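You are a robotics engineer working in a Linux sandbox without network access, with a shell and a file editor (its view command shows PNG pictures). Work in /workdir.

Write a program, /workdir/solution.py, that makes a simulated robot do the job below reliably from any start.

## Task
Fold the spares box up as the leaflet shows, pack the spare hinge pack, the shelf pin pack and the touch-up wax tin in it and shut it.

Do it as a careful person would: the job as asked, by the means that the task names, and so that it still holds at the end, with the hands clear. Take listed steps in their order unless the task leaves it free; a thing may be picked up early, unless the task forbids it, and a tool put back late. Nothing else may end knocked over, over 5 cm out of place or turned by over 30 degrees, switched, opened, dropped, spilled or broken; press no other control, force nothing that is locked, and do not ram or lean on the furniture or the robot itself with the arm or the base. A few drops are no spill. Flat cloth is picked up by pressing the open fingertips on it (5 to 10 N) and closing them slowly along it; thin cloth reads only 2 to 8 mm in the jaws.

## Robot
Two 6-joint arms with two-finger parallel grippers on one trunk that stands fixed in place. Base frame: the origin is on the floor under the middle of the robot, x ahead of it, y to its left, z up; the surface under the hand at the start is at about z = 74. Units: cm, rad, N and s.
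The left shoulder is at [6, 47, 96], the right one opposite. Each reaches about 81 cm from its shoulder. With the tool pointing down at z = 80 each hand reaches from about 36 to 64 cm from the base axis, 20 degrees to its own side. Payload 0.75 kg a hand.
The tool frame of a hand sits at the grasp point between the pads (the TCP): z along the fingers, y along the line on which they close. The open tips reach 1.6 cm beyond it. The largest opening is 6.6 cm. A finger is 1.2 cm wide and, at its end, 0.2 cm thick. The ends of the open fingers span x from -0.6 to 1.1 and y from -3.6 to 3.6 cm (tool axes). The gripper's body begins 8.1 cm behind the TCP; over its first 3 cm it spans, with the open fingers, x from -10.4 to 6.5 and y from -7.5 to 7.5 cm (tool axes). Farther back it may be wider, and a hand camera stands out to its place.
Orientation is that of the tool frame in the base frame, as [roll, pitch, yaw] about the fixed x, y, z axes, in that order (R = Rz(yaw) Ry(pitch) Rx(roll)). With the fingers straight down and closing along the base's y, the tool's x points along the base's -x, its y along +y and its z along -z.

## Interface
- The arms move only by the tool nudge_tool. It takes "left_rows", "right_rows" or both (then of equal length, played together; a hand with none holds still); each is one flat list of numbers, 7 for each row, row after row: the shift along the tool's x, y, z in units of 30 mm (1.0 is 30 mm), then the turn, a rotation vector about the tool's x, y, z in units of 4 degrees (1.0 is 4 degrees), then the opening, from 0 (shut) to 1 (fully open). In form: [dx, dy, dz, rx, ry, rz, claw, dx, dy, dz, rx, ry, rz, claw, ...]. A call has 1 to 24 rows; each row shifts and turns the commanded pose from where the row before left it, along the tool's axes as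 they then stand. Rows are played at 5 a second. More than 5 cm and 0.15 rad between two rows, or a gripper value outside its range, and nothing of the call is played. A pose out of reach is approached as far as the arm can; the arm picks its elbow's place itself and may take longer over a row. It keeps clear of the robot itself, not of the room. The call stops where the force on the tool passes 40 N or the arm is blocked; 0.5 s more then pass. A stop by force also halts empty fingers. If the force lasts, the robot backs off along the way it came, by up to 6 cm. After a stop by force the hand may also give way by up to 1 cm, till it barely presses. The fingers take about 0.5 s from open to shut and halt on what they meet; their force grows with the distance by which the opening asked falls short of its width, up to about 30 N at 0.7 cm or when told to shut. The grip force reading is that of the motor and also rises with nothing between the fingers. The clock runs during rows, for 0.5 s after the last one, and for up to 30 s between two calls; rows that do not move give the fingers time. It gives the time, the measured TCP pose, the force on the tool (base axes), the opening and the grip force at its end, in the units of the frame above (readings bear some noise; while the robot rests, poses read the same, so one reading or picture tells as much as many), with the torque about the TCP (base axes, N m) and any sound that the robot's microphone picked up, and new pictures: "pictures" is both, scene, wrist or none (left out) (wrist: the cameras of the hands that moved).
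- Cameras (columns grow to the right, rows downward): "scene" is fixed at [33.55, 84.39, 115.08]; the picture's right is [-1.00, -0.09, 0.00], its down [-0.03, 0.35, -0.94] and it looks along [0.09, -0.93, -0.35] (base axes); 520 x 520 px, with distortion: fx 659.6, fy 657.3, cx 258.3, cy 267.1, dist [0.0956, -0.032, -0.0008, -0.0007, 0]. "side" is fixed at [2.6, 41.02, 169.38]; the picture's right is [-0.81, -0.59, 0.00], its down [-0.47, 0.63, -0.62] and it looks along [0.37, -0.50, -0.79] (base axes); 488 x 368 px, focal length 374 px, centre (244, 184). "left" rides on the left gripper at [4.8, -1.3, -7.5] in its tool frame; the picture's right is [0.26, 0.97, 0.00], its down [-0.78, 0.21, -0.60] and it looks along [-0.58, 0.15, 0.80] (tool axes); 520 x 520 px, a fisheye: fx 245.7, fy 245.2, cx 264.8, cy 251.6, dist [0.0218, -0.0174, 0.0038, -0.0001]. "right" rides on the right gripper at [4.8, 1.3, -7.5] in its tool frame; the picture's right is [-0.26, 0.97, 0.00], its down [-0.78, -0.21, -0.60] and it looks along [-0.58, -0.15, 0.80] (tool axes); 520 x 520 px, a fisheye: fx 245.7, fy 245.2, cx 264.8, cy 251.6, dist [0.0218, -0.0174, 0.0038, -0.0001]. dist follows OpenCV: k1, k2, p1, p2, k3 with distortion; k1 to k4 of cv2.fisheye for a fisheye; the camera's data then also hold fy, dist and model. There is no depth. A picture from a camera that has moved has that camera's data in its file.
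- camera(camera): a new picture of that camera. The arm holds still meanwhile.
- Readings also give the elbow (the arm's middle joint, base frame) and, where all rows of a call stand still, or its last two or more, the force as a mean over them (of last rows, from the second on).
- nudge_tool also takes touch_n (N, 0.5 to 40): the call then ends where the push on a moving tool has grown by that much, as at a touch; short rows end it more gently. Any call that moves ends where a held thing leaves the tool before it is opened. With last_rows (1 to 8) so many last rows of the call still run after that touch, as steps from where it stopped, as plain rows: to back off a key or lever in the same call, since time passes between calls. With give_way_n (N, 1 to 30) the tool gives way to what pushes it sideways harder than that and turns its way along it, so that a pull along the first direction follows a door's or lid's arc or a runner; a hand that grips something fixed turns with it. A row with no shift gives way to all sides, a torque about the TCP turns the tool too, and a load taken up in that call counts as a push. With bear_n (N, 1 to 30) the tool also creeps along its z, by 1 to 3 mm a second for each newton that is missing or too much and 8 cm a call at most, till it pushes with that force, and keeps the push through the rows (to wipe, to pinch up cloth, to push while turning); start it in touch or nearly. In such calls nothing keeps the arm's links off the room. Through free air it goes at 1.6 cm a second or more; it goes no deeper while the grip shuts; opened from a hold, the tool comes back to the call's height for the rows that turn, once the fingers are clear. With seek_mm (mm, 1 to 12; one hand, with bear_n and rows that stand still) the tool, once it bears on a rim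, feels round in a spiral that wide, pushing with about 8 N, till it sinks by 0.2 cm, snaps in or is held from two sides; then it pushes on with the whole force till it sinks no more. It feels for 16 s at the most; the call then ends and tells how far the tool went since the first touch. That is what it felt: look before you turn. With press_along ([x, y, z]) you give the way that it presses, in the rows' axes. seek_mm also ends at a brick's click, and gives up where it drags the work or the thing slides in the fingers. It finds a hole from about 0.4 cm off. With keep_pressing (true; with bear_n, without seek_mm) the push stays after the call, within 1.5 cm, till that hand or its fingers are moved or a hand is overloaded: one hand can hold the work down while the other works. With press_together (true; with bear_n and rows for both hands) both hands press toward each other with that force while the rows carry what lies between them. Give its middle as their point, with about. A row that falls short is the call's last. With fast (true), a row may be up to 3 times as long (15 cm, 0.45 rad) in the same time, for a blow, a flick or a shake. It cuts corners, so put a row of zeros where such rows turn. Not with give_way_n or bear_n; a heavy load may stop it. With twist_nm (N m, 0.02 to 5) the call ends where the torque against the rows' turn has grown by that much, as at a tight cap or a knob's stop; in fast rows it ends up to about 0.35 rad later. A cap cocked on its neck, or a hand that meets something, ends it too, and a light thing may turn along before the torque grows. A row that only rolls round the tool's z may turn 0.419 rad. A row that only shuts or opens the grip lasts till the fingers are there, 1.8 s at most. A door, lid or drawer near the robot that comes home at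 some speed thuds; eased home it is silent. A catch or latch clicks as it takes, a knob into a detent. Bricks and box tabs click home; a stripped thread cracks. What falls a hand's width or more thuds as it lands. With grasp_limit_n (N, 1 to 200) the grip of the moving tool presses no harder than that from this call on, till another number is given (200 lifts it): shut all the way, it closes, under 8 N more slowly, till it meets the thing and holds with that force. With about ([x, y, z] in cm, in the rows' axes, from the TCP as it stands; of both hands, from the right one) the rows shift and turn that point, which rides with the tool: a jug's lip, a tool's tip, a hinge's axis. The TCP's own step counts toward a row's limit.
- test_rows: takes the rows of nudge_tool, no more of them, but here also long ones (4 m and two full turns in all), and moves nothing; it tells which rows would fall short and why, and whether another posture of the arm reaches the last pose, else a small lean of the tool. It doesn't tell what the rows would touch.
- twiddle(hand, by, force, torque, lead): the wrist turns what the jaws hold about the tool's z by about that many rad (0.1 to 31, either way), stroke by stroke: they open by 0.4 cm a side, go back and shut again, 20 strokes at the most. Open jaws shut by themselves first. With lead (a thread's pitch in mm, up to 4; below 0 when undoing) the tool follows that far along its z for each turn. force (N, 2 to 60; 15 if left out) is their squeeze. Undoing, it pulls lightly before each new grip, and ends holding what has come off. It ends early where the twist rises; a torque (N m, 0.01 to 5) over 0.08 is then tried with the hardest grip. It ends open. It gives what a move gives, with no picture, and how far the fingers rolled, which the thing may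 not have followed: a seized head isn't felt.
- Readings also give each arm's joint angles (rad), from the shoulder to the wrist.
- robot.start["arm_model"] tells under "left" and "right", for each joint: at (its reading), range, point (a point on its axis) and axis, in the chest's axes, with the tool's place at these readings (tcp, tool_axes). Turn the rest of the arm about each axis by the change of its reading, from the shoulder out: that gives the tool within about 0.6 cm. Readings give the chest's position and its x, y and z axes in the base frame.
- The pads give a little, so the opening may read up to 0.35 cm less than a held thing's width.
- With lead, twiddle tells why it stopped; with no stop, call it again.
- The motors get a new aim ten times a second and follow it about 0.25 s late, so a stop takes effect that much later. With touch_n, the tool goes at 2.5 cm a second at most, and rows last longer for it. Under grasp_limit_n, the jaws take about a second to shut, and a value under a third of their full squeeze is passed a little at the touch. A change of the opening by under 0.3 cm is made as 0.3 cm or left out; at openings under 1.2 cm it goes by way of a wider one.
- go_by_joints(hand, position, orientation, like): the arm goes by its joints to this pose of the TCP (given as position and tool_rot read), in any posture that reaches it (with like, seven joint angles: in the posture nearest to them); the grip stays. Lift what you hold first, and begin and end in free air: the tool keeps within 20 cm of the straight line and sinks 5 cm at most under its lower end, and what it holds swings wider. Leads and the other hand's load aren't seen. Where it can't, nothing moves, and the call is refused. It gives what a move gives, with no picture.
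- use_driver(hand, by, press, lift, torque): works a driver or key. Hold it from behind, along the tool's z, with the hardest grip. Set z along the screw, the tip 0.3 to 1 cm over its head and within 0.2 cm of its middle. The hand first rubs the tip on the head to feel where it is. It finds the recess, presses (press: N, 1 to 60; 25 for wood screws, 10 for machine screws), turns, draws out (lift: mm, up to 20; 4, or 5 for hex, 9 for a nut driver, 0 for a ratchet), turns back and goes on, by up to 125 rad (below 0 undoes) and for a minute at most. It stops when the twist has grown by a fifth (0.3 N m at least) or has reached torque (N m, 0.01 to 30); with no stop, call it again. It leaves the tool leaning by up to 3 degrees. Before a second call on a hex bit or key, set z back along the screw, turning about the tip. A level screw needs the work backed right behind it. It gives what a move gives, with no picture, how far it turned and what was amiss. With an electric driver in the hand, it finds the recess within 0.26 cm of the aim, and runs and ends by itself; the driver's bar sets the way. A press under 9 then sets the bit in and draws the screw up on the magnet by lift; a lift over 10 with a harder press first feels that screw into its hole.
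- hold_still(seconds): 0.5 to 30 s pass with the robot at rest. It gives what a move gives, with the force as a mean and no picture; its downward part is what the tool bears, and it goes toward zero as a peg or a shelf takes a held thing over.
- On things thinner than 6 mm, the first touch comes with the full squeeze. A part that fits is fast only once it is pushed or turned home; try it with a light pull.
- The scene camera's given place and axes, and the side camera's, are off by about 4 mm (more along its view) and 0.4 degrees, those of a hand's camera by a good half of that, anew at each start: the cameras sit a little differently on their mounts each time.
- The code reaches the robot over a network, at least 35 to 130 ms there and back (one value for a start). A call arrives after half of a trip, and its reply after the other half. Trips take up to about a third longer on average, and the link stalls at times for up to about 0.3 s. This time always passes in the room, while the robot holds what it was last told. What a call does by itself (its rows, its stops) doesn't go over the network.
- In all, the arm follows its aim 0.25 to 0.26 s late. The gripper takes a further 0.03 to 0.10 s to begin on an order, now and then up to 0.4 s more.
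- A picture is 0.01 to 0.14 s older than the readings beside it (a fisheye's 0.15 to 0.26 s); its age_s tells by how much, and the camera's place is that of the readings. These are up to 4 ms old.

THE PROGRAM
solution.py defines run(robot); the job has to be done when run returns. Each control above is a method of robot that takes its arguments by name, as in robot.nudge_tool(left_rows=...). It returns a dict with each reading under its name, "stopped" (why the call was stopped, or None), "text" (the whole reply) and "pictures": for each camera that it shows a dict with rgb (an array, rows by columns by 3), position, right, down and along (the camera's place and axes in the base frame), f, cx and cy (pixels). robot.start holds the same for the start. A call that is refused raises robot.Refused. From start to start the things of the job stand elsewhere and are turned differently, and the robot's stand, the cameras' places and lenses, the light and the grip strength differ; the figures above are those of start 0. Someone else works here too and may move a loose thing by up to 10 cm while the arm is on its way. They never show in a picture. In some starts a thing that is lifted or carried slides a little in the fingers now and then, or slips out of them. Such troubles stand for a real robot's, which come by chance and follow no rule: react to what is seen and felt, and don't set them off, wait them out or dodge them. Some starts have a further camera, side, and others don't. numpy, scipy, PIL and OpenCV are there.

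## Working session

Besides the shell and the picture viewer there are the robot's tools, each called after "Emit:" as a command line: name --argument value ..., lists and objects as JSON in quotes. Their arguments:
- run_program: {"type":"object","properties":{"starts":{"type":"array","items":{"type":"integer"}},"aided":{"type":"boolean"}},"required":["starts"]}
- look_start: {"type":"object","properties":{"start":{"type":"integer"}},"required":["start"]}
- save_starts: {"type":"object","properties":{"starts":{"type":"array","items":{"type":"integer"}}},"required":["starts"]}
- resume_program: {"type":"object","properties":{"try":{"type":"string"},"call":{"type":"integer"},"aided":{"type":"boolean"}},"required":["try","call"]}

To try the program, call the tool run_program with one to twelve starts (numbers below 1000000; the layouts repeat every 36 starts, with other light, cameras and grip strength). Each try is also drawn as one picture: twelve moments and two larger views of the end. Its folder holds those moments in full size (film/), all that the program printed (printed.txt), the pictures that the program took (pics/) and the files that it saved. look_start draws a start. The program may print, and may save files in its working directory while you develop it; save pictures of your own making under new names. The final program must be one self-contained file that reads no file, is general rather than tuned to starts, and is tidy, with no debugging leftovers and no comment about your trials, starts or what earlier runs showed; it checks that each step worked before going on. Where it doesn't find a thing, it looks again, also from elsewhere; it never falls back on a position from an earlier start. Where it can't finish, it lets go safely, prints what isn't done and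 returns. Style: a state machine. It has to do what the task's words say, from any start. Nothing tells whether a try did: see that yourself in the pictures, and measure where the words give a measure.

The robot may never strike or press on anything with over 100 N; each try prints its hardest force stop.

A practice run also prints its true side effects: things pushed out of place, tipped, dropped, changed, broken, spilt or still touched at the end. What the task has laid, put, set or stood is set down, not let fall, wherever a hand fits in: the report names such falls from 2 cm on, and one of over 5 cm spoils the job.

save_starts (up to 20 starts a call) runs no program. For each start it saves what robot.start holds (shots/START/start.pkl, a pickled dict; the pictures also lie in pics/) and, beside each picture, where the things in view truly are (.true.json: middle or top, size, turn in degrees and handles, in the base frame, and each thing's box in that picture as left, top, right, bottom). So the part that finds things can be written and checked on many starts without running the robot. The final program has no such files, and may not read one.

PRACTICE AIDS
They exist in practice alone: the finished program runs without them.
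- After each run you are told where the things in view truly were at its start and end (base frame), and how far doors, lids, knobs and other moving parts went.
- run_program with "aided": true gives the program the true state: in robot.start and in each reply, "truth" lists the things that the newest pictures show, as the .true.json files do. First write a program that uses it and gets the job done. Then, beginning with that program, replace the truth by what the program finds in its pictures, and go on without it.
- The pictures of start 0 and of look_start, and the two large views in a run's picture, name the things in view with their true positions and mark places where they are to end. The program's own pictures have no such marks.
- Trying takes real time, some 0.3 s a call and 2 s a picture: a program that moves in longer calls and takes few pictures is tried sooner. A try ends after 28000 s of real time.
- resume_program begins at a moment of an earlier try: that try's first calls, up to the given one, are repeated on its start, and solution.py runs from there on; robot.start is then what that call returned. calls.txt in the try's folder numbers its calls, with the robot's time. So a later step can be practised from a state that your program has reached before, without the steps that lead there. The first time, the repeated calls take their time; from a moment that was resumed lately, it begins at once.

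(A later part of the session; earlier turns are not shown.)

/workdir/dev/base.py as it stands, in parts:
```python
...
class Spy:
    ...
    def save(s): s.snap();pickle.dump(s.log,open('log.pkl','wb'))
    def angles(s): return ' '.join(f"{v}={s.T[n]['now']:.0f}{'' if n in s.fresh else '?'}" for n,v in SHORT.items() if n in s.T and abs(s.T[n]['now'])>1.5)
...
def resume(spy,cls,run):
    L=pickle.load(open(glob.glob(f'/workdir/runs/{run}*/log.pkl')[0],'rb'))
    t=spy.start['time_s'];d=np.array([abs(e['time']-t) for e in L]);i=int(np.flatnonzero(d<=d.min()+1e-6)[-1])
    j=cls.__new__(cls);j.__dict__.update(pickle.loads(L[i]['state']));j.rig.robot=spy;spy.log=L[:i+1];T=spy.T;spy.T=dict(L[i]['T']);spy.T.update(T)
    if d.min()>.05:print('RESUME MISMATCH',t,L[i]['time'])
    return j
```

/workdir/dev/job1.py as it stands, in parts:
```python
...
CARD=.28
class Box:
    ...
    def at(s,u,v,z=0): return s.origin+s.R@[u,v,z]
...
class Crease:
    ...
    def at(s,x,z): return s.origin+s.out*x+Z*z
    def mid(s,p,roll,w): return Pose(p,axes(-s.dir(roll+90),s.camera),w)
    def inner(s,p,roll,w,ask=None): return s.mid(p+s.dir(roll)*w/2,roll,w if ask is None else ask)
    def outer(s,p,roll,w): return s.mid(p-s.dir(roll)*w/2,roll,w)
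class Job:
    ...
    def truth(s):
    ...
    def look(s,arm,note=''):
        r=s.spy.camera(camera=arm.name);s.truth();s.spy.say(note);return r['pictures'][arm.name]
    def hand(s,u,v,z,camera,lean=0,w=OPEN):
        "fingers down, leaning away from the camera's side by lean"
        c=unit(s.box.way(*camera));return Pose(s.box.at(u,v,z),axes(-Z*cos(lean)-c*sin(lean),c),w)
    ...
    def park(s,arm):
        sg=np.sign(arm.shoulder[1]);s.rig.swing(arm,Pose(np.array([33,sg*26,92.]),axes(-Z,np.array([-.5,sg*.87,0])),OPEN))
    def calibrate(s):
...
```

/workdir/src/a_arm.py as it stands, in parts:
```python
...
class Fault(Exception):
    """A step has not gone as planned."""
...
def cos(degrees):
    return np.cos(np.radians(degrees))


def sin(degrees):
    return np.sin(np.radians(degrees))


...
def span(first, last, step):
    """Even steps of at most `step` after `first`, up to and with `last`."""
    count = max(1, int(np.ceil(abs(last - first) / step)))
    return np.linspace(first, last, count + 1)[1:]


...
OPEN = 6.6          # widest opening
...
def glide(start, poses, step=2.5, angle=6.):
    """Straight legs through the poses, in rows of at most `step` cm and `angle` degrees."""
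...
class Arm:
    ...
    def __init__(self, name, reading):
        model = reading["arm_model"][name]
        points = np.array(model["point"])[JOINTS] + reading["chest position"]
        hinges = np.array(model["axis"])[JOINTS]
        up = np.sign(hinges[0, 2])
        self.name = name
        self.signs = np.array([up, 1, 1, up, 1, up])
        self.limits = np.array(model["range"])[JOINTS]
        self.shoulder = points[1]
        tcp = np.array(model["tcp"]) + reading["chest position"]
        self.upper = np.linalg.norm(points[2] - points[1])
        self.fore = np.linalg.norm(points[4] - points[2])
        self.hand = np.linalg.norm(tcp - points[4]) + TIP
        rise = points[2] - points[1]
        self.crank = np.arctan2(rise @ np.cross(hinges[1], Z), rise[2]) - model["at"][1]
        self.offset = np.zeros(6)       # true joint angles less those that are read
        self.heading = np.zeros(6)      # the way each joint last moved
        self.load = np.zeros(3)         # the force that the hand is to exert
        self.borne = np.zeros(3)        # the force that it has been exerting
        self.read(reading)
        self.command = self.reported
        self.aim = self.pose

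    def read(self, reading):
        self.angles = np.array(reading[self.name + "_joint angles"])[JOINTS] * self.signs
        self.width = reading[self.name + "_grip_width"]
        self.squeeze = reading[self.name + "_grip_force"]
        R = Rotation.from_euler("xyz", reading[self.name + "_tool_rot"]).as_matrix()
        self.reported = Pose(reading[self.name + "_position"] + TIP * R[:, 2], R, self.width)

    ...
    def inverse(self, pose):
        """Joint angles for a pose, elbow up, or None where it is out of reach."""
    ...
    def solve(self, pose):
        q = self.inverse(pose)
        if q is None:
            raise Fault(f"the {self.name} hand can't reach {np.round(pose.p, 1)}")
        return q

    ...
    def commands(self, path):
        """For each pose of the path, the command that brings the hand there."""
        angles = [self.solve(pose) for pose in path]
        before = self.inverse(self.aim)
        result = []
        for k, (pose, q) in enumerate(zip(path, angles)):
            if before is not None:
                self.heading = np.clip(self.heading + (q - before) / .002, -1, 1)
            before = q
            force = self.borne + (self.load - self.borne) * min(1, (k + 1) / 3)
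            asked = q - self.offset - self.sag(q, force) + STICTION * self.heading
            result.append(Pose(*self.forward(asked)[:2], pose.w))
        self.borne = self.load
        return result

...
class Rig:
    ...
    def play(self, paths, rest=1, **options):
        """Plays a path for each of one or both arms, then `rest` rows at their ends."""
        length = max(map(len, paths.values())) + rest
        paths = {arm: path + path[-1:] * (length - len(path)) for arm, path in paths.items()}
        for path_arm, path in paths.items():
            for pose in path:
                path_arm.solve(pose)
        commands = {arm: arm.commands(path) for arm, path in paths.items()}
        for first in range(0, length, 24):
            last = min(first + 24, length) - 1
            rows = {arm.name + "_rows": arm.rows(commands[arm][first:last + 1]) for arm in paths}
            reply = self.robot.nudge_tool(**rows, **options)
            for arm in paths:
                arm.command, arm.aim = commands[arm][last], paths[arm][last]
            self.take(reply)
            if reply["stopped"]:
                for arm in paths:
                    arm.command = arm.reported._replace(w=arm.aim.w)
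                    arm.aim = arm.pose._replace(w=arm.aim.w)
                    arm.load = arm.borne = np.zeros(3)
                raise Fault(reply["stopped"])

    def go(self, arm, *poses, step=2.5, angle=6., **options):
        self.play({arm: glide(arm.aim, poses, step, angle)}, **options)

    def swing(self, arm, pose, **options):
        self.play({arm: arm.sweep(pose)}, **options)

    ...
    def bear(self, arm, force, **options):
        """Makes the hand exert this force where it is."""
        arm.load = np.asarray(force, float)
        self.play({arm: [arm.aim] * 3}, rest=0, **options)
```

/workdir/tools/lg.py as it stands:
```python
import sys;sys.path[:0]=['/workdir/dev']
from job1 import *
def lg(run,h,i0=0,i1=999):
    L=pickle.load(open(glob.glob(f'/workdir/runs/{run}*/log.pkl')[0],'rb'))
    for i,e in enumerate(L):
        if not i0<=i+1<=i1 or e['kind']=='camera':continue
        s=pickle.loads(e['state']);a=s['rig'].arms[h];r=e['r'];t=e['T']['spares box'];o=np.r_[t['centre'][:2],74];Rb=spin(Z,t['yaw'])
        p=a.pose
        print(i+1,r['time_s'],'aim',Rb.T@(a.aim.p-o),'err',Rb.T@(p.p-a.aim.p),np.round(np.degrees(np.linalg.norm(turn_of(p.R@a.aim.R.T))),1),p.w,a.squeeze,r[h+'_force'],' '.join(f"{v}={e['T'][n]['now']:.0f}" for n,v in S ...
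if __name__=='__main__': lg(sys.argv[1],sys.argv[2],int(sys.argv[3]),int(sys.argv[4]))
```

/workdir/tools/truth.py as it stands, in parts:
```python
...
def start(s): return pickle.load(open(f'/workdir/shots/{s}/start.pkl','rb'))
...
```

```bash
cd /workdir; python3 - <<'E'
import re
s=open('src/a_arm.py').read()
s=s.replace('''            if reply["stopped"]:
                for arm in paths:''','''            short = "out of reach" in reply["text"]
            if reply["stopped"] or short:
                for arm in paths:''')
s=s.replace('''raise Fault(reply["stopped"])''','''raise Fault(reply["stopped"] or "a hand fell short of its path")''')
s=s.replace('''        self.borne = np.zeros(3)        # the force that it has been exerting
''','''        self.borne = np.zeros(3)        # the force that it has been exerting
        self.trim = np.zeros(3)         # added to the aim where the hand has been found to lag
''')
s=s.replace('''        angles = [self.solve(pose) for pose in path]
        before = self.inverse(self.aim)
        result = []
        for k, (pose, q) in enumerate(zip(path, angles)):
            if before is not None:
                self.heading = np.clip(self.heading + (q - before) / .002, -1, 1)
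            before = q
''','''        angles = [self.solve(pose._replace(p=pose.p + self.trim)) for pose in path]
        result = []
        for k, (pose, q) in enumerate(zip(path, angles)):
            self.heading = np.clip(self.heading + (q - self.meant) / .002, -1, 1)
            self.meant = q
''')
s=s.replace('''        self.command = self.reported
        self.aim = self.pose

''','''        self.command = self.reported
        self.aim = self.pose
        self.meant = self.angles        # the joint angles last aimed at

''')
s=s.replace('''                    arm.load = arm.borne = np.zeros(3)
''','''                    arm.load = arm.borne = arm.trim = np.zeros(3)
''')
s+='''
    def settle(self, arm, ways=np.eye(3), within=.12):
        """Trims the aim till the hand is where it is meant to be, along the given ways."""
        ways = np.atleast_2d(ways)
        for _ in range(3):
            lag = ways @ (arm.aim.p - arm.pose.p)
            if np.linalg.norm(lag) < within:
                return
            arm.trim = arm.trim + np.clip(lag, -.8, .8) @ ways
            self.play({arm: [arm.aim]})
'''
open('src/a_arm.py','w').write(s)
s=open('tools/lg.py').read()
s=s.replace("from job1 import","from job2 import").replace(""",r['text'].split('time_s')[0][:200].replace('\\n',' '))""",""",r['stopped'] or '',*[v[:80] for k,v in r.items() if 'reach' in k or 'sound' in k or 'hear' in k])""")
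open('tools/lg.py','w').write(s)
E
cat > dev/job2.py <<'E'
from job1 import *
import job1
class Job(job1.Job):
    def pinch(s,arm,c,rest,target,dwell=0):
        rig=s.rig;L=c.length;edge=L*cos(rest)+CARD/2*sin(rest);w=min(OPEN,edge+4.2);low=0 if rest<10 else .5
        rig.go(arm,c.outer(c.at(edge+.8,arm.aim.p[2]-74),-5,w),c.outer(c.at(edge+.8,1+low),-5,w),step=1.5,rest=0)
        p=c.outer(c.at(edge+.8,low+.05),-5,w)
        rig.play({arm:glide(arm.aim,[p],.4)+glide(p,[c.outer(c.at(edge-.1,low),-5,w)],.25)});rig.settle(arm,c.out);arm.trim=0*Z
        d=w-edge;pivot=c.at(edge-.1-w,.15);arm.load=-20*Z;h=L*sin(rest)
        def width(a,r): return d*cos(r)+L*cos(a-r) if a-r<90 else (d*sin(a)+CARD/2)/sin(a-r)
        rig.play({arm:[c.inner(pivot,-3,w)]*4+[c.inner(pivot,a,w-.3*min(k,2)*(rest<10),w-.3*k) for k,a in((1,-2.2),(1,-2.2),(2,-1.4),(2,-1.4),(3,-.6),(3,.5),(3,2))]},rest=0,grasp_limit_n=11)
        print(f'd={d:.1f} w={w:.1f}',arm.width,arm.squeeze,end=' ')
        top=32 if rest<3 else 55 if rest<30 else 45 if d<3.3 else 38
        plan=[(r+np.degrees(np.arcsin(min(.87,(h+d*sin(r))/L))),r) for r in span(2,top,4)]
        if rest>60: plan=[(rest+(100-rest)*r/top,r) for a,r in plan]
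        if rest>=30: plan+=[(a,top) for a in span(plan[-1][0],target,5)]
        path=[c.inner(pivot,r,width(a,r),max(0,width(a,r)-(1. if rest<30 else .7))) for a,r in plan]
        rig.play({arm:path},rest=2*(rest>=30),grasp_limit_n=11 if rest<30 else 30);print(f'plan {plan[-1][0]:.0f} {width(*plan[-1]):.1f}',arm.width,arm.squeeze,s.spy.angles(),end=' ')
        if dwell: s.spy.hold_still(seconds=dwell);print('dwell',s.spy.angles(),end=' ')
        if rest<30: back=path[::-1][:max(1,int(len(path)*.6))][::2]
        else: back=[c.inner(pivot,top*(1-t),width(*plan[-1])+t*(w-width(*plan[-1]))) for t in span(0,1,.1)]
        rig.play({arm:back},rest=0)
        arm.load=0*Z;rig.play({arm:[arm.aim]*2+[arm.aim._replace(w=min(OPEN,arm.aim.w+1.5))]*2+[arm.aim._replace(p=arm.aim.p+Z*k*.5,w=OPEN) for k in(1,2,3)]},rest=0)
        rig.go(arm,c.mid(c.at(.5,8),0,OPEN),step=1.5,rest=3)
    def flange(s,arm,name,args,target=160,dwell=0):
        c=Crease(s.box,*args);s.rig.swing(arm,c.mid(c.at(1.5,8),0,OPEN),rest=3)
        for k in range(7):
            s.look(arm);c=Crease(s.box,*args);a=s.box.angle[name]
            if a>85:break
            s.pinch(arm,c,a,target if a>60 else 140,dwell if k==6 else 0)
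    def drag(s,arm,x,y,yaw=0,v=-2):
        rig=s.rig;cam=(0,-1 if arm is s.front else 1)
        rig.swing(arm,s.hand(0,v,8,cam),rest=3);s.look(arm)
        rig.go(arm,s.hand(0,v,1,cam),rest=0);rig.go(arm,s.hand(0,v,.2,cam),step=.4,rest=0);rig.bear(arm,-15*Z)
        s.box.origin=np.array([x,y,74.]);s.box.yaw=yaw;goal=s.hand(0,v,.2,cam);way=goal.p-arm.aim.p;arm.load=-15*Z+7*way/max(1,np.linalg.norm(way))
        rig.go(arm,goal,step=.6,angle=2);rig.bear(arm,0*Z);rig.go(arm,s.hand(0,v,8,cam),step=1,rest=3);s.look(arm,'dragged')
    def joints(s,arm,pose):
        job1.Job.joints(s,arm,pose);arm.meant=arm.angles+arm.offset
E
cat > solution.py <<'E'
import sys; sys.path.insert(0,'/workdir/dev')
from job2 import *
def run(robot):
    spy=Spy(robot);j=spy.job=resume(spy,Job,'000') if robot.start['time_s']>0 else Job(spy)
    try: job(j)
    finally: spy.save()
def job(j):
    j.calibrate()
    j.drag(j.front,37,-7,0)
    j.flange(j.front,'right side',((9.65,-4),(1,0),(0,-1),5.33),dwell=20)
    j.drag(j.front,40,-5,4)
    j.flange(j.front,'left side',((-9.65,-4),(-1,0),(0,-1),5.33),dwell=20)
E
```

```text
(no output)
```

Emit:
run_program --starts '[35]' --aided true

```text
start 35: the program crashed; ended at 65 s after 37 calls; force stops 0; side effects: spares box is still touched; picture: runs/022_start35/film.png
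truly, at the start (base frame, cm): spares box middle [37.0, -6.8, 74.1], turned -10.0 degrees; spare hinge pack middle [43.9, -41.1, 75.2], turned -14.0 degrees; spares box inside top [37.1, -6.7, 74.3], turned -10.0 degrees; shelf pin pack middle [34.0, -39.6, 75.1], turned -86.0 degrees; touch-up wax tin middle [58.3, 32.4, 75.2], turned 144.0 degrees; spares box back wall middle [39.1, 4.3, 74.1], turned to -0.0 degrees (shut 90.0, open 0.0); spares box left back ear middle [27.0, 6.5, 74.1], turned to 0.0 degrees (shut 90.0, open 0.0); spares box left side middle [24.9, -4.6, 74.1], turned to 0.0 degrees (shut 90.0, open 0.0); spares box lid middle [41.0, 14.9, 74.1], turned to 0.0 degrees (shut 90.0, open 0.0); spares box left lid wing middle [30.0, 17.3, 74.1], turned to 0.0 degrees (shut 90.0, open 0.0); spares box right back ear middle [51.2, 2.0, 74.1], turned to 0.0 degrees (shut 90.0, open 0.0); spares box right side middle [49.1, -9.0, 74.1], turned to 0.0 degrees (shut 90.0, open 0.0); spares box right lid wing middle [52.2, 13.2, 74.1], turned to 0.0 degrees (shut 90.0, open 0.0); spares box front wall middle [35.0, -18.0, 74.1], turned to -0.0 degrees (shut 90.0, open 0.0); spares box left front ear middle [22.9, -15.7, 74.1], turned to -0.0 degrees (shut 90.0, open 0.0); spares box inner wall middle [33.9, -23.8, 74.1], turned to -0.0 degrees (shut 90.0, open 0.0)
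truly, at the end (base frame, cm): spares box middle [37.4, -6.5, 74.1], turned -10.0 degrees; spare hinge pack middle [43.9, -41.1, 75.2], turned -14.0 degrees; spares box inside top [37.4, -6.3, 74.3], turned -10.0 degrees; shelf pin pack middle [34.0, -39.6, 75.1], turned -86.0 degrees; touch-up wax tin middle [58.3, 32.4, 75.2], turned 144.0 degrees; spares box right side middle [49.5, -8.6, 74.2], turned to 0.1 degrees (shut 90.0, open 0.0); spares box right front ear middle [47.6, -19.7, 74.2], turned to 0.1 degrees (shut 90.0, open 0.0); spares box front wall middle [35.4, -17.6, 74.2], turned to 0.0 degrees (shut 90.0, open 0.0); spares box wall top middle [34.9, -20.6, 74.2], turned to -0.0 degrees (shut 90.0, open 0.0); spares box inner wall middle [34.4, -23.5, 74.2], turned to -0.0 degrees (shut 90.0, open 0.0); spares box right back ear middle [51.4, 2.5, 74.2], turned to 0.1 degrees (shut 90.0, open 0.0); spares box back wall middle [39.3, 4.7, 74.1], turned to 0.0 degrees (shut 90.0, open 0.0); spares box left lid wing middle [30.1, 17.6, 74.2], turned to 0.0 degrees (shut 90.0, open 0.0); spares box lid flap middle [42.8, 25.5, 74.2], turned to -0.0 degrees (shut 90.0, open 0.0); spares box left side middle [25.2, -4.4, 74.2], turned to 0.0 degrees (shut 90.0, open 0.0); spares box left front ear middle [23.3, -15.5, 74.2], turned to 0.0 degrees (shut 90.0, open 0.0)
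truly, parts that move: spares box back wall turns from 90 (shut) to 0 (open) degrees: -0 at the start, -0 to -0 on the way, 0 at the end; spares box left back ear turns from 90 (shut) to 0 (open) degrees: 0 at the start, 0 to 0 on the way, 0 at the end; spares box left side turns from 90 (shut) to 0 (open) degrees: 0 at the start, 0 to 0 on the way, 0 at the end; spares box lid turns from 90 (shut) to 0 (open) degrees: 0 at the start, 0 to 0 on the way, -0 at the end; spares box left lid wing turns from 90 (shut) to 0 (open) degrees: 0 at the start, 0 to 0 on the way, 0 at the end; spares box right back ear turns from 90 (shut) to 0 (open) degrees: 0 at the start, 0 to 0.1 on the way, 0.1 at the end; spares box right side turns from 90 (shut) to 0 (open) degrees: 0 at the start, 0 to 5.1 on the way, 0.1 at the end; spares box right lid wing turns from 90 (shut) to 0 (open) degrees: 0 at the start, 0 to 0 on the way, 0 at the end
right [ -1.96 -23.26  34.6   48.97 -58.5   60.84] 0.07254082329275581 4
left [-12.97 -14.03  28.15 -25.73 -71.61  50.93] 0.06716106938836733 4
#22   | 37.0 -6.8 -10 
#29 dragged  | 37.4 -6.5 -10 
#31   | 37.4 -6.5 -10 
d=1.3 w=6.6 6.29 9.1 plan 39 6.4 5.43 0.0  Traceback (most recent call last):
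  File "<frozen runpy>", line 203, in _run_module_as_main
  File "<frozen runpy>", line 88, in _run_code
  File "solution.py", line 5, in run
    try: job(j)
         ~~~^^^
  File "solution.py", line 10, in job
    j.flange(j.front,'right side',((9.65,-4),(1,0),(0,-1),5.33),dwell=20)
    ~~~~~~~~^^^^^^^^^^^^^^^^^^^^^^^^^^^^^^^^^^^^^^^^^^^^^^^^^^^^^^^^^^^^^
  File "/workdir/dev/job2.py", line 30, in flange
    s.pinch(arm,c,a,target if a>60 else 140,dwell if k==6 else 0)
    ~~~~~~~^^^^^^^^^^^^^^^^^^^^^^^^^^^^^^^^^^^^^^^^^^^^^^^^^^^^^^
  File "/workdir/dev/job2.py", line 22, in pinch
    rig.play({arm:back},rest=0)
    ~~~~~~~~^^^^^^^^^^^^^^^^^^^
  File "/workdir/src/a_arm.py", line 236, in play
    reply = self.robot.nudge_tool(**rows, **options)
  File "/workdir/dev/base.py", line 21, in call
    s.snap();r=f(**kw);s.note(r);s.time=r.get('time_s',s.time)
               ~^^^^^^
           ~~~~~~~~~~~~^^
Refused: row 2 steps farther than a row can; nothing moved
```

```bash
cd /workdir; python3 tools/lg.py 022 right 22 40 | cut -c1-150
```

```text
23 43.6 aim [-0.01 -2.    1.  ] err [-0.12 -0.01 -0.17] 0.5 6.59 0.0 [1.7, 1.6, 4.2]  
24 44.6 aim [-0.01 -2.    0.2 ] err [-0.09  0.05  0.28] 0.6 6.59 0.0 [-1.2, -0.9, 13.4]  
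25 45.9 aim [-0.01 -2.    0.2 ] err [-0.02 -0.03  0.33] 0.5 6.59 0.0 [-3.5, -2.6, 21.8]  
26 47.9 aim [ 0.12 -2.42  0.2 ] err [-0.17  0.06  0.33] 1.4 6.48 0.0 [-4.7, -1.0, 19.8]  
27 49.1 aim [ 0.04 -2.53  0.2 ] err [-0.1   0.06  0.31] 0.7 6.56 0.0 [-7.2, -8.2, 9.8]  
28 52.0 aim [ 0.04 -2.53  8.  ] err [ 0.07 -0.04 -0.01] 0.5 6.59 0.0 [1.2, 1.2, -7.1]  
30 54.4 aim [11.17 -3.95  8.  ] err [ 0.21  0.11 -0.02] 0.5 6.59 0.0 [-13.2, -10.7, 0.3]  
32 56.4 aim [12.52 -3.92  1.29] err [ 0.25 -0.09 -0.05] 0.2 6.59 0.0 [3.6, 2.1, 3.8]  
33 58.7 aim [11.62 -3.93  0.29] err [ 0.8  -0.25  0.22] 0.9 6.59 0.1 [18.2, 11.0, -3.5]  
34 59.7 aim [11.72 -3.91  0.29] err [ 0.06 -0.34  0.23] 1.1 6.59 0.0 [17.9, 10.6, -3.5]  
35 62.6 aim [11.4  -3.91  0.25] err [ 0.32 -0.39  0.3 ] 1.3 6.29 9.1 [11.0, 7.4, 10.1] rs=5 
36 64.8 aim [11.   -3.93  1.84] err [-0.21 -0.3   0.12] 0.5 5.43 0.0 [1.3, 3.0, 12.3]  
```

View /workdir/runs/022_start35/film.png

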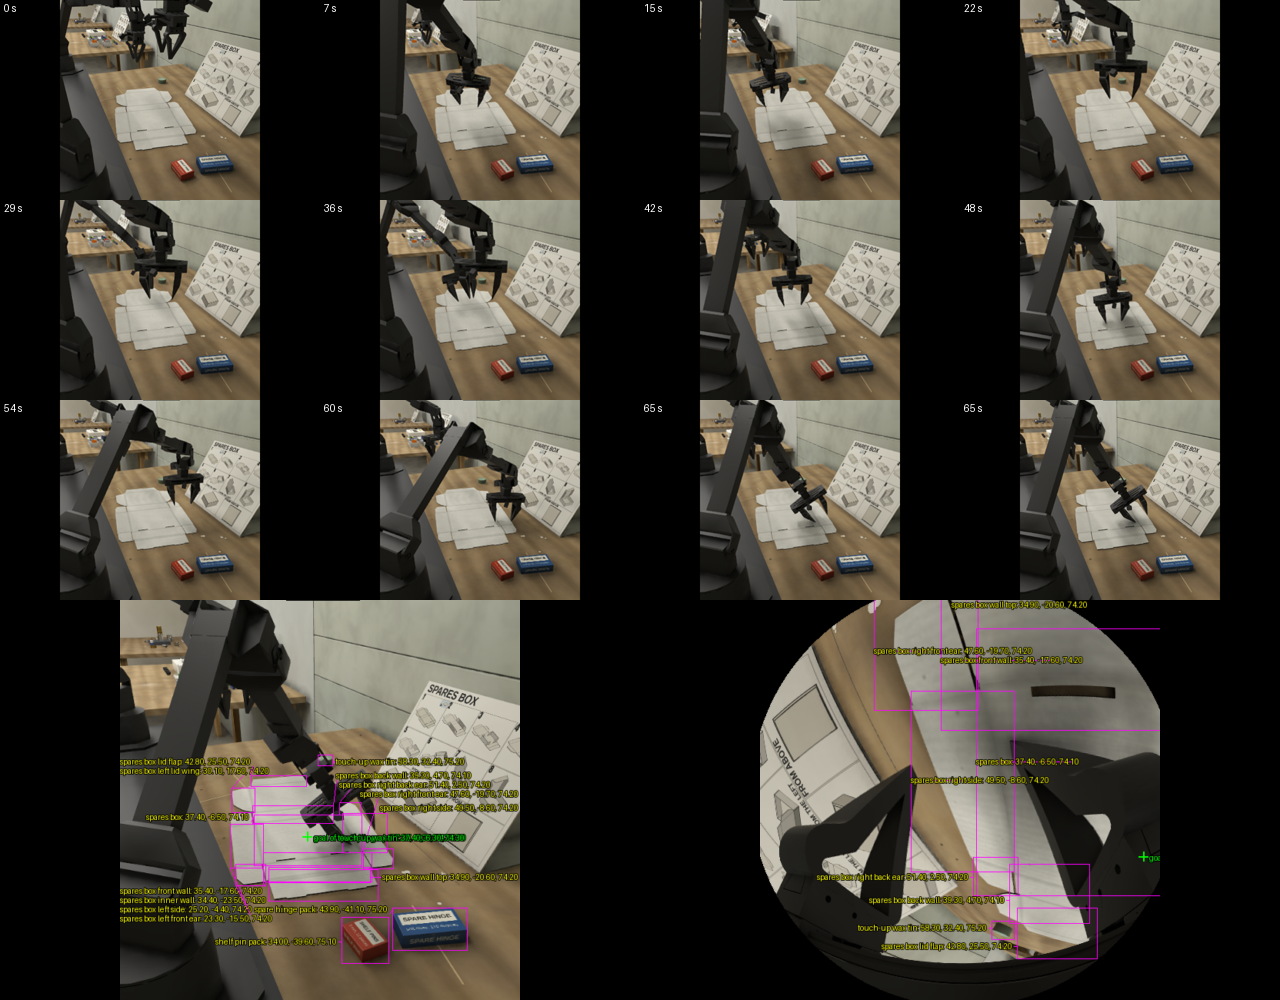

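```bash
cd /workdir; python3 - <<'E'
s=open('src/a_arm.py').read()
s=s.replace('''        length = max(map(len, paths.values())) + rest
''','''        length = max(map(len, paths.values())) + rest
''')
open('src/a_arm.py','w').write(s)
E
cat > solution.py <<'E'
import sys; sys.path.insert(0,'/workdir/dev')
from job2 import *
def run(robot):
    spy=Spy(robot);j=spy.job=resume(spy,Job,'022') if robot.start['time_s']>0 else Job(spy)
    try: job(j)
    finally: spy.save()
def job(s):
    rig=s.rig;arm=s.front;arm.hand+=.25
    for press,sq,r0,inw in((20,11,-3,0),(20,6,-3,0),(20,16,-3,0.),(20,11,-4.5,.4)):
        s.look(arm);c=Crease(s.box,(9.65,-4),(1,0),(0,-1),5.33);edge=5.33;w=OPEN
        if s.box.angle['right side']>1:
            rig.go(arm,c.mid(c.at(4,3),0,0),c.mid(c.at(4,.1),0,0),step=1,rest=3);rig.go(arm,c.mid(c.at(4,5),0,0),c.mid(c.at(2,6),0,w),rest=2);s.look(arm,'flattened')
        rig.go(arm,c.outer(c.at(edge+.8,arm.aim.p[2]-74),-5,w),c.outer(c.at(edge+.8,1),-5,w),step=1.5,rest=0)
        p=c.outer(c.at(edge+.8,.05),-5,w)
        rig.play({arm:glide(arm.aim,[p],.4)+glide(p,[c.outer(c.at(edge-.2,0),-5,w)],.25)});rig.settle(arm,c.out);arm.trim=0*Z
        pivot=c.at(edge-.2-w-inw,.15);arm.load=-press*Z
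        def st(t):
            p=arm.pose;r=np.degrees(np.arctan2(-p.R[:,2]@-c.out,-p.R[2,2]));o=np.r_[s.spy.T['spares box']['centre'][:2],74]+s.box.way(9.65,-4);i=p.p-c.dir(r)*p.w/2-o
            print(f"[{r:.0f} {p.w:.2f} {arm.squeeze:.0f}N d={-i@c.out:.2f} z={i[2]:.2f} {s.spy.T['right side']['now']:.0f}]",end='')
        rig.play({arm:[c.inner(pivot,r0,w)]*4},rest=0);st('')
        rig.play({arm:[c.inner(pivot,a,w-.3*min(k,2),w-.35*k) for k,a in((1,-2.2),(1,-2.2),(2,-1.4),(2,-1.4),(3,-.6),(3,.5),(4,2))]},rest=0,grasp_limit_n=sq);st('')
        w=arm.width;pivot=arm.aim.p-c.dir(2)*w/2;a0=2
        for top in(8,16,26,36):
            rig.play({arm:[c.inner(pivot,a,w,w-1.2) for a in span(a0,top,4)]},rest=0);a0=top;st('')
            if arm.squeeze<2:break
        print()
        rig.play({arm:[c.inner(pivot,a,w,w-1.2) for a in span(a0,5,6)]},rest=0)
        arm.load=0*Z;rig.play({arm:[arm.aim]*2+[arm.aim._replace(w=OPEN)]*2+[arm.aim._replace(p=arm.aim.p+Z*k*.5,w=OPEN) for k in(1,2,3)]},rest=0)
        rig.go(arm,c.mid(c.at(1.5,8),0,OPEN),step=1.5,rest=3)
E
```

```text
(no output)
```

Emit:
resume_program --try "022_start35" --call 30 --aided true

```text
start 35: the program ran to its end; ended at 145 s after 58 calls; force stops 0; side effects: none; picture: runs/023_start35/film.png
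truly, at the start (base frame, cm): spares box middle [37.0, -6.8, 74.1], turned -10.0 degrees; spare hinge pack middle [43.9, -41.1, 75.2], turned -14.0 degrees; spares box inside top [37.1, -6.7, 74.3], turned -10.0 degrees; shelf pin pack middle [34.0, -39.6, 75.1], turned -86.0 degrees; touch-up wax tin middle [58.3, 32.4, 75.2], turned 144.0 degrees; spares box back wall middle [39.1, 4.3, 74.1], turned to -0.0 degrees (shut 90.0, open 0.0); spares box left back ear middle [27.0, 6.5, 74.1], turned to 0.0 degrees (shut 90.0, open 0.0); spares box left side middle [24.9, -4.6, 74.1], turned to 0.0 degrees (shut 90.0, open 0.0); spares box lid middle [41.0, 14.9, 74.1], turned to 0.0 degrees (shut 90.0, open 0.0); spares box left lid wing middle [30.0, 17.3, 74.1], turned to 0.0 degrees (shut 90.0, open 0.0); spares box right back ear middle [51.2, 2.0, 74.1], turned to 0.0 degrees (shut 90.0, open 0.0); spares box right side middle [49.1, -9.0, 74.1], turned to 0.0 degrees (shut 90.0, open 0.0); spares box right lid wing middle [52.2, 13.2, 74.1], turned to 0.0 degrees (shut 90.0, open 0.0); spares box front wall middle [35.0, -18.0, 74.1], turned to -0.0 degrees (shut 90.0, open 0.0); spares box left front ear middle [22.9, -15.7, 74.1], turned to -0.0 degrees (shut 90.0, open 0.0); spares box inner wall middle [33.9, -23.8, 74.1], turned to -0.0 degrees (shut 90.0, open 0.0)
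truly, at the end (base frame, cm): spares box middle [35.2, -5.0, 74.1], turned -14.0 degrees; spare hinge pack middle [43.9, -41.1, 75.2], turned -14.0 degrees; spares box inside top [35.2, -4.9, 74.3], turned -14.0 degrees; shelf pin pack middle [34.0, -39.6, 75.1], turned -86.0 degrees; touch-up wax tin middle [58.3, 32.4, 75.2], turned 144.0 degrees; spares box right side middle [47.1, -8.0, 74.8], turned to 13.7 degrees (shut 90.0, open 0.0); spares box right front ear middle [44.3, -18.9, 74.8], turned to 1.2 degrees (shut 90.0, open 0.0); spares box front wall middle [32.5, -16.0, 74.2], turned to 0.1 degrees (shut 90.0, open 0.0); spares box right back ear middle [49.8, 2.9, 74.8], turned to 0.4 degrees (shut 90.0, open 0.0); spares box wall top middle [31.7, -18.9, 74.2], turned to -0.0 degrees (shut 90.0, open 0.0); spares box inner wall middle [31.0, -21.8, 74.2], turned to -0.0 degrees (shut 90.0, open 0.0); spares box back wall middle [37.9, 6.0, 74.1], turned to 0.0 degrees (shut 90.0, open 0.0); spares box left lid wing middle [29.7, 19.5, 74.2], turned to 0.0 degrees (shut 90.0, open 0.0); spares box lid flap middle [43.0, 26.5, 74.1], turned to -0.0 degrees (shut 90.0, open 0.0); spares box lid middle [40.5, 16.4, 74.1], turned to -0.0 degrees (shut 90.0, open 0.0); box leaflet middle [71.2, -10.4, 87.3], turned -90.0 degrees
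truly, parts that move: spares box back wall turns from 90 (shut) to 0 (open) degrees: -0 at the start, -0 to 0.5 on the way, 0 at the end; spares box left back ear turns from 90 (shut) to 0 (open) degrees: 0 at the start, 0 to 0 on the way, 0 at the end; spares box left side turns from 90 (shut) to 0 (open) degrees: 0 at the start, 0 to 0 on the way, 0 at the end; spares box lid turns from 90 (shut) to 0 (open) degrees: 0 at the start, 0 to 0 on the way, -0 at the end; spares box left lid wing turns from 90 (shut) to 0 (open) degrees: 0 at the start, 0 to 0 on the way, 0 at the end; spares box right back ear turns from 90 (shut) to 0 (open) degrees: 0 at the start, 0 to 0.4 on the way, 0.4 at the end; spares box right side turns from 90 (shut) to 0 (open) degrees: 0 at the start, 0 to 44.6 on the way, 13.7 at the end; spares box right lid wing turns from 90 (shut) to 0 (open) degrees: 0 at the start, 0 to 0 on the way, 0 at the end
#32   | 37.4 -6.5 -10 
[-3 6.40 0N d=0.86 z=0.39 -0][2 6.32 10N d=1.00 z=0.23 5][8 6.29 10N d=1.01 z=0.31 12][16 5.29 0N d=0.80 z=0.30 4]
#45  rs=4 | 36.9 -6.3 -10 
#48 flattened rs=4 | 36.8 -6.2 -11 
[-3 6.45 0N d=1.12 z=0.32 4][2 6.43 6N d=1.14 z=0.32 9][8 6.40 5N d=1.21 z=0.28 16][16 5.89 0N d=1.10 z=0.31 4]
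#59  rs=4 | 36.8 -6.0 -11 
#62 flattened rs=4 | 37.0 -6.0 -11 
[-3 6.48 0N d=1.13 z=0.29 4][2 5.62 10N d=0.46 z=0.29 10][8 4.62 6N d=-0.43 z=0.37 16][16 4.64 7N d=-0.44 z=0.45 22][26 4.29 0N d=-0.47 z=0.32 2]
#74  rs=5 | 35.8 -5.2 -13 
#77 flattened rs=5 | 35.7 -5.3 -13 
[-4 6.45 0N d=1.08 z=0.47 5][2 6.45 10N d=1.24 z=0.30 11][8 6.37 9N d=1.21 z=0.26 18][16 5.56 7N d=0.44 z=0.32 23][26 5.48 4N d=0.51 z=0.30 34][36 5.40 2N d=0.52 z=0.34 45]
```

```bash
cd /workdir; cat > solution.py <<'E'
import sys; sys.path.insert(0,'/workdir/dev')
from job2 import *
def run(robot):
    spy=Spy(robot);j=spy.job=resume(spy,Job,'022') if robot.start['time_s']>0 else Job(spy)
    try: job(j)
    finally: spy.save()
def touch(s,arm,v):
    cam=(0,-1 if arm is s.front else 1)
    s.rig.swing(arm,s.hand(0,v,6,cam,w=0),rest=3);s.rig.go(arm,s.hand(0,v,1.2,cam,w=0),rest=0);s.rig.go(arm,s.hand(0,v,-.6,cam,w=0),step=.3,rest=2)
    dz=arm.pose.p[2]-74.28;arm.hand+=dz;print(arm.name,'dz',round(dz,2));s.rig.go(arm,s.hand(0,v,6,cam,w=OPEN))
def lift(s,arm,c,name,rest,press=25,short=.45,top=48):
    rig=s.rig;L=c.length;edge=L*cos(rest)+.14*sin(rest);w=OPEN
    rig.go(arm,c.outer(c.at(edge+.8,arm.aim.p[2]-74),-5,w),c.outer(c.at(edge+.8,1),-5,w),step=1.5,rest=0)
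    p=c.outer(c.at(edge+.8,.0),-5,w)
    rig.play({arm:glide(arm.aim,[p],.4)+glide(p,[c.outer(c.at(edge-.1,-.05),-5,w)],.25)});rig.settle(arm,c.out);arm.trim=0*Z
    arm.load=-press*Z;w0=arm.width+.15;d0=w0-edge
    def at(r,d,less): w=d*cos(r)+edge;return c.inner(c.at(-.1-d,.2),r,w,w-less)
    def st():
        p=arm.pose;r=np.degrees(np.arctan2(-p.R[:,2]@-c.out,-p.R[2,2]))
        print(f"[{r:.0f} {p.w:.2f} {arm.squeeze:.0f}N {s.spy.T[name]['now']:.0f}]",end='')
    rig.play({arm:[at(-3.5,d0,0)]*4+[at(-3.5,d0,.15+short)]*3},rest=0,grasp_limit_n=200);st()
    d0=min(d0,arm.width+.15-edge);rs=span(-3.5,top,2.5)
    path=[at(r,d0-(d0-.1)*np.clip(r/40,0,1),.15+short) for r in rs]
    rig.play({arm:path},rest=0);st()
    rig.play({arm:path[::-1][:15:2]},rest=0)
    arm.load=0*Z;rig.play({arm:[arm.aim]*2+[arm.aim._replace(w=OPEN)]*2+[arm.aim._replace(p=arm.aim.p+Z*k*.5,w=OPEN) for k in(1,2,3)]},rest=0)
    rig.go(arm,c.mid(c.at(1.5,8),0,OPEN),step=1.5,rest=3)
def job(s):
    F,B=s.front,s.back
    touch(s,F,-2);s.park(F);touch(s,B,20)
    for arm,name,args in((B,'lid flap',((0,30.27),(0,1),(-1,0),4.43)),(B,'right lid wing',((9.2,23.5),(1,0),(0,1),4.5)),(B,'left lid wing',((-9.2,23.5),(-1,0),(0,1),4.5)),(F,'right side',((9.65,-4),(1,0),(0,-1),5.33)),(F,'inner wall',((0,-14.65),(0,-1),(-1,0),4.95))):
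        if name=='right side':s.park(B)
        c=Crease(s.box,*args);s.rig.swing(arm,c.mid(c.at(1.5,8),0,OPEN),rest=3);print(name,end=' ')
        for k in range(4):
            s.spy.camera(camera=arm.name);s.truth();c=Crease(s.box,*args);a=s.box.angle[name];print(f'{a:.0f}',end=' ')
            if a>12:break
            lift(s,arm,c,name,a)
        s.spy.say()
E
```

```text
(no output)
```

Emit:
resume_program --try "022_start35" --call 30 --aided true

```text
start 35: the program crashed; ended at 266 s after 105 calls; force stops 1, the hardest at 40 N; side effects: none; picture: runs/024_start35/film.png
truly, at the start (base frame, cm): spares box middle [37.0, -6.8, 74.1], turned -10.0 degrees; spare hinge pack middle [43.9, -41.1, 75.2], turned -14.0 degrees; spares box inside top [37.1, -6.7, 74.3], turned -10.0 degrees; shelf pin pack middle [34.0, -39.6, 75.1], turned -86.0 degrees; touch-up wax tin middle [58.3, 32.4, 75.2], turned 144.0 degrees; spares box back wall middle [39.1, 4.3, 74.1], turned to -0.0 degrees (shut 90.0, open 0.0); spares box left back ear middle [27.0, 6.5, 74.1], turned to 0.0 degrees (shut 90.0, open 0.0); spares box left side middle [24.9, -4.6, 74.1], turned to 0.0 degrees (shut 90.0, open 0.0); spares box lid middle [41.0, 14.9, 74.1], turned to 0.0 degrees (shut 90.0, open 0.0); spares box left lid wing middle [30.0, 17.3, 74.1], turned to 0.0 degrees (shut 90.0, open 0.0); spares box right back ear middle [51.2, 2.0, 74.1], turned to 0.0 degrees (shut 90.0, open 0.0); spares box right side middle [49.1, -9.0, 74.1], turned to 0.0 degrees (shut 90.0, open 0.0); spares box right lid wing middle [52.2, 13.2, 74.1], turned to 0.0 degrees (shut 90.0, open 0.0); spares box front wall middle [35.0, -18.0, 74.1], turned to -0.0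 degrees (shut 90.0, open 0.0); spares box left front ear middle [22.9, -15.7, 74.1], turned to -0.0 degrees (shut 90.0, open 0.0); spares box inner wall middle [33.9, -23.8, 74.1], turned to -0.0 degrees (shut 90.0, open 0.0)
truly, at the end (base frame, cm): spares box middle [37.5, -7.4, 74.2], turned -5.0 degrees; spare hinge pack middle [43.9, -41.1, 75.2], turned -14.0 degrees; spares box inside top [37.5, -7.2, 74.3], turned -5.0 degrees; shelf pin pack middle [34.0, -39.6, 75.1], turned -86.0 degrees; touch-up wax tin middle [58.3, 32.4, 75.2], turned 144.0 degrees; spares box left lid wing middle [28.3, 16.0, 74.2], turned to 0.7 degrees (shut 90.0, open 0.0); spares box lid middle [39.5, 14.7, 74.1], turned to 0.0 degrees (shut 90.0, open 0.0); spares box left back ear middle [26.2, 5.0, 74.2], turned to 0.1 degrees (shut 90.0, open 0.0); spares box lid flap middle [40.4, 25.0, 74.2], turned to 0.3 degrees (shut 90.0, open 0.0); spares box back wall middle [38.5, 3.9, 74.2], turned to -0.0 degrees (shut 90.0, open 0.0); spares box inner wall middle [35.9, -24.5, 74.2], turned to 0.0 degrees (shut 90.0, open 0.0); spares box wall top middle [36.2, -21.6, 74.1], turned to 0.0 degrees (shut 90.0, open 0.0); spares box front wall middle [36.4, -18.6, 74.1], turned to 0.0 degrees (shut 90.0, open 0.0); spares box right lid wing middle [50.7, 14.0, 74.2], turned to 1.3 degrees (shut 90.0, open 0.0); spares box left side middle [25.2, -6.2, 74.2], turned to 0.2 degrees (shut 90.0, open 0.0); spares box left front ear middle [24.2, -17.5, 74.2], turned to 0.1 degrees (shut 90.0, open 0.0)
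truly, parts that move: spares box back wall turns from 90 (shut) to 0 (open) degrees: -0 at the start, -0.2 to -0 on the way, -0 at the end; spares box left back ear turns from 90 (shut) to 0 (open) degrees: 0 at the start, 0 to 0.2 on the way, 0.1 at the end; spares box left side turns from 90 (shut) to 0 (open) degrees: 0 at the start, 0 to 0.2 on the way, 0.2 at the end; spares box lid turns from 90 (shut) to 0 (open) degrees: 0 at the start, 0 to 0.1 on the way, 0 at the end; spares box left lid wing turns from 90 (shut) to 0 (open) degrees: 0 at the start, 0 to 1.4 on the way, 0.7 at the end; spares box right back ear turns from 90 (shut) to 0 (open) degrees: 0 at the start, 0 to 0.2 on the way, 0.2 at the end; spares box right side turns from 90 (shut) to 0 (open) degrees: 0 at the start, 0 to 0.3 on the way, 0.3 at the end; spares box right lid wing turns from 90 (shut) to 0 (open) degrees: 0 at the start, 0 to 1.5 on the way, 1.3 at the end
right dz 0.24
left dz -0.15
lid flap 0 [-3 6.05 0N 0][47 4.02 0N 0]0 [-3 6.13 0N 0][47 3.81 0N 0]0 [-3 6.05 0N -0][47 3.97 0N 0]0 [-3 6.16 0N 0][47 3.70 0N 0]#82  | 35.8 -6.4 -10 
right lid wing 1 [-3 6.05 0N 1][47 3.78 0N 1]1 [-3 6.21 2N 0][47 3.81 0N 1]1 [-3 6.24 2N 1][47 3.94 0N 1]1 [-3 6.16 0N 1][47 3.70 0N 2]#120  | 37.4 -7.4 -4 
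left lid wing 1 [-4 6.02 0N 1][46 3.81 0N 1]1 Traceback (most recent call last):
  File "<frozen runpy>", line 203, in _run_module_as_main
  File "<frozen runpy>", line 88, in _run_code
  File "solution.py", line 5, in run
    try: job(j)
         ~~~^^^
  File "solution.py", line 37, in job
    lift(s,arm,c,name,a)
    ~~~~^^^^^^^^^^^^^^^^
  File "solution.py", line 15, in lift
    rig.play({arm:glide(arm.aim,[p],.4)+glide(p,[c.outer(c.at(edge-.1,-.05),-5,w)],.25)});rig.settle(arm,c.out);arm.trim=0*Z
                                                                                          ~~~~~~~~~~^^^^^^^^^^^
  File "/workdir/src/a_arm.py", line 273, in settle
    self.play({arm: [arm.aim]})
    ~~~~~~~~~^^^^^^^^^^^^^^^^^^
  File "/workdir/src/a_arm.py", line 246, in play
    raise Fault(reply["stopped"] or "a hand fell short of its path")
base.Fault: stopped in row 2 (left hand): the force on the tool passed its limit at 40 N (the readings are from after the stop); the commanded pose is now the measured one
```

```bash
cd /workdir; python3 tools/lg.py 024 left 36 64 | cut -c1-130;  python3 tools/lg.py 024 left 84 94 | cut -c1-130; python3 tools/lg.py 024 left 130 140 | cut -c1-130
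```

```text
36 63.9 aim [-9.47 31.23 18.  ] err [-0.11  0.31  0.13] 0.2 6.59 0.1 [3.9, -2.7, -2.0]  
37 66.8 aim [ 0.38 19.99  6.  ] err [-0.05 -0.01 -0.12] 0.2 0.0 18.1 [-9.6, 8.6, 1.1]  
38 67.8 aim [ 0.38 19.99  1.2 ] err [-0.19  0.08 -0.1 ] 0.4 0.0 18.8 [2.0, -1.1, 4.7]  
39 70.0 aim [ 0.27 20.07 -0.6 ] err [-0.1   0.13  0.88] 0.3 0.0 18.2 [-12.0, 11.0, 21.6]  
40 71.5 aim [ 0.46 20.1   6.  ] err [-0.01  0.03 -0.13] 0.5 6.56 0.0 [-0.3, -0.5, -8.3]  
41 76.2 aim [ 0.39 31.87  8.  ] err [ 0.02  0.15 -0.01] 0.3 6.56 0.0 [12.0, -6.5, -4.0]  
43 78.2 aim [-0.14 32.21  1.29] err [0.08 0.19 0.1 ] 0.2 6.56 0.0 [2.1, -0.3, 4.6]  
44 80.4 aim [-0.14 31.31  0.24] err [0.23 0.96 0.15] 2.0 6.59 1.3 [-12.0, 9.9, 10.8]  
45 81.5 aim [-0.14 31.31  0.24] err [0.38 0.32 0.08] 2.0 6.59 0.6 [-9.2, 9.5, 4.9]  
46 82.5 aim [-0.14 31.31  0.24] err [ 0.51 -0.04  0.14] 1.7 6.59 1.0 [-8.7, 10.7, 9.0]  
47 84.6 aim [-0.14 31.22 -0.01] err [0.38 0.29 0.3 ] 0.7 6.05 0.1 [11.8, -5.9, 22.3]  
48 89.5 aim [ 0.13 31.22  1.87] err [ 0.37 -1.05 -0.06] 1.9 4.02 0.0 [-1.2, 1.1, 17.5]  
49 91.7 aim [ 0.25 31.25  0.86] err [ 0.02 -0.    0.05] 0.3 4.91 0.2 [8.4, -4.9, 8.0]  
50 93.8 aim [ 0.16 31.74  2.36] err [-0.06  0.29 -0.11] 0.7 6.59 0.0 [0.9, -0.3, -6.8]  
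51 95.8 aim [ 0.16 31.82  8.  ] err [ 0.08 -0.05  0.12] 0.3 6.59 0.1 [10.0, -6.5, -4.6]  
53 97.8 aim [-0.04 32.21  1.29] err [-0.03  0.12 -0.04] 0.4 6.59 0.1 [3.2, -1.4, 3.7]  
54 100.1 aim [-0.04 31.31  0.24] err [0.15 1.01 0.17] 2.2 6.59 0.1 [-11.5, 9.7, 10.2]  
55 101.1 aim [-0.04 31.31  0.24] err [0.22 0.13 0.15] 1.4 6.59 0.0 [-8.6, 9.9, 8.9]  
56 102.2 aim [-0.04 31.31  0.24] err [ 0.17 -0.    0.09] 1.3 6.59 0.0 [-8.2, 8.2, 6.8]  
57 104.4 aim [-0.04 31.22 -0.01] err [0.2  0.31 0.28] 0.4 6.13 0.1 [6.7, -3.5, 22.7]  
58 109.3 aim [ 0.13 31.2   1.87] err [ 0.19 -1.3  -0.16] 2.0 3.81 0.0 [-1.5, 1.8, 18.0]  
59 111.5 aim [ 0.26 31.11  0.87] err [-0.14 -0.05  0.08] 0.6 4.94 0.1 [5.5, -4.6, 10.2]  
60 113.6 aim [ 0.08 31.58  2.37] err [-0.26  0.13 -0.27] 0.7 6.59 0.0 [3.6, -2.3, -8.0]  
61 115.6 aim [ 0.08 31.69  8.  ] err [ 0.09 -0.06 -0.01] 0.1 6.59 0.1 [11.3, -6.5, -5.3]  
63 117.6 aim [-0.04 32.21  1.29] err [-0.09  0.04 -0.18] 0.4 6.59 0.0 [2.0, -1.3, 4.2]  
64 119.9 aim [-0.04 31.31  0.24] err [0.12 0.95 0.15] 2.6 6.59 0.1 [-13.2, 11.1, 14.2]  
85 162.6 aim [11.27 23.48  1.29] err [0.12 0.13 0.03] 0.2 6.56 0.1 [3.4, -1.5, 3.6]  
86 164.8 aim [10.35 23.58  0.24] err [0.41 0.17 0.12] 0.5 6.56 0.7 [20.6, -12.0, -4.7]  
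87 165.9 aim [10.96 23.42  0.24] err [-0.01  0.25  0.05] 0.6 6.56 0.5 [20.0, -11.6, -3.7]  
88 167.9 aim [10.88 23.42 -0.  ] err [0.28 0.2  0.24] 0.7 6.05 0.0 [12.7, -7.0, 10.9]  
89 173.3 aim [ 9.69 23.93  1.9 ] err [-0.56 -0.13 -0.37] 1.0 3.78 0.1 [-3.2, 2.1, 21.7]  
90 175.5 aim [10.5  23.49  0.86] err [ 0.36 -0.02  0.09] 0.5 4.83 0.0 [-3.1, 3.1, 16.3]  
91 177.6 aim [10.8  23.54  2.36] err [ 0.45 -0.01 -0.  ] 0.2 6.56 0.1 [6.2, -5.0, -7.7]  
92 179.6 aim [10.82 23.53  8.  ] err [ 0.13 -0.04  0.01] 0.1 6.56 0.0 [-15.1, 10.5, -0.9]  
94 181.6 aim [11.07 23.57  1.29] err [0.24 0.05 0.06] 0.1 6.56 0.1 [1.8, -2.1, 4.1]  
130 257.4 aim [-11.1   23.35   2.36] err [-0.17 -0.05 -0.16] 0.3 6.59 0.1 [1.9, -3.6, -7.5]  
131 259.5 aim [-11.11  23.35   8.  ] err [ 0.07 -0.18  0.12] 0.4 6.59 0.1 [6.8, -8.5, -3.4]  
133 261.5 aim [-11.14  23.53   1.29] err [ 0.01 -0.11  0.09] 0.4 6.59 0.0 [1.0, -1.5, 3.5]  
134 263.8 aim [-10.24  23.53   0.24] err [-0.96 -0.19  0.06] 1.9 6.59 0.2 [-13.9, 12.8, 16.1]  
135 264.8 aim [-10.24  23.53   0.24] err [-0.98 -0.37  0.  ] 3.6 6.62 0.7 [-20.5, 15.6, 21.1]  
136 265.9 aim [-10.86  23.08   0.26] err [0. 0. 0.] 0.0 6.59 0.2 [0.4, -0.2, 2.6]  stopped in row 2 (left hand): the force on the 
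```

```bash
cd /workdir; python3 - <<'E'
s=open('solution.py').read()
a=s.index('def lift');b=s.index('def job')
s=s[:a]+'''def lift(s,arm,c,name,rest,press=22,sq=10):
    rig=s.rig;L=c.length;edge=L*cos(rest)+.14*sin(rest);w=OPEN;gap=min(.6,(w-edge)*.32);r0=-3 if rest<3 else -2.2
    rig.go(arm,c.outer(c.at(edge+gap,arm.aim.p[2]-74),r0,w),c.outer(c.at(edge+gap,1.2+rest/20),r0,w),step=1.5,rest=0)
    rig.go(arm,c.outer(c.at(edge+gap,.6),r0,w),step=.3);rig.settle(arm,c.out)
    pivot=c.at(edge+gap-w,.2);rig.go(arm,c.inner(pivot,r0,w),step=.2,rest=0);arm.load=-press*Z;arm.trim=0*Z
    def st():
        p=arm.pose;r=np.degrees(np.arctan2(-p.R[:,2]@-c.out,-p.R[2,2]))
        print(f"[{r:.0f} {p.w:.2f} {arm.squeeze:.0f}N {s.spy.T[name]['now']:.0f}]",end='')
    rig.play({arm:[c.inner(pivot,r0,w)]*4+[c.inner(pivot,a,w-gap*min(k,2)/2,w-.4*k) for k,a in((1,-2.4),(1,-2.2),(2,-1.8),(2,-1.4),(3,-1),(3,-.4),(4,.5),(4,2))]},rest=0,grasp_limit_n=sq);st()
    w=arm.width;pivot=arm.aim.p-c.dir(2)*w/2;top=32 if rest<3 else 52
    path=[c.inner(pivot,a,w,0) for a in span(2,top,4)]
    rig.play({arm:path},rest=0);st()
    rig.play({arm:[c.inner(pivot,a,w,arm.width-.6) for a in span(top,max(top-33,8),6)]},rest=0)
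    arm.load=0*Z;rig.play({arm:[arm.aim]*2+[arm.aim._replace(w=min(OPEN,w+.7))]*2+[arm.aim._replace(p=arm.aim.p+Z*k*.5,w=OPEN) for k in(1,2,3)]},rest=0)
    rig.go(arm,c.mid(c.at(1.5,8),0,OPEN),step=1.5,rest=3)
'''+s[b:]
s=s.replace("    touch(s,F,-2);s.park(F);touch(s,B,20)\n","").replace("'022'","'024'").replace("range(4)","range(5)")
open('solution.py','w').write(s)
E
```

```text
(no output)
```

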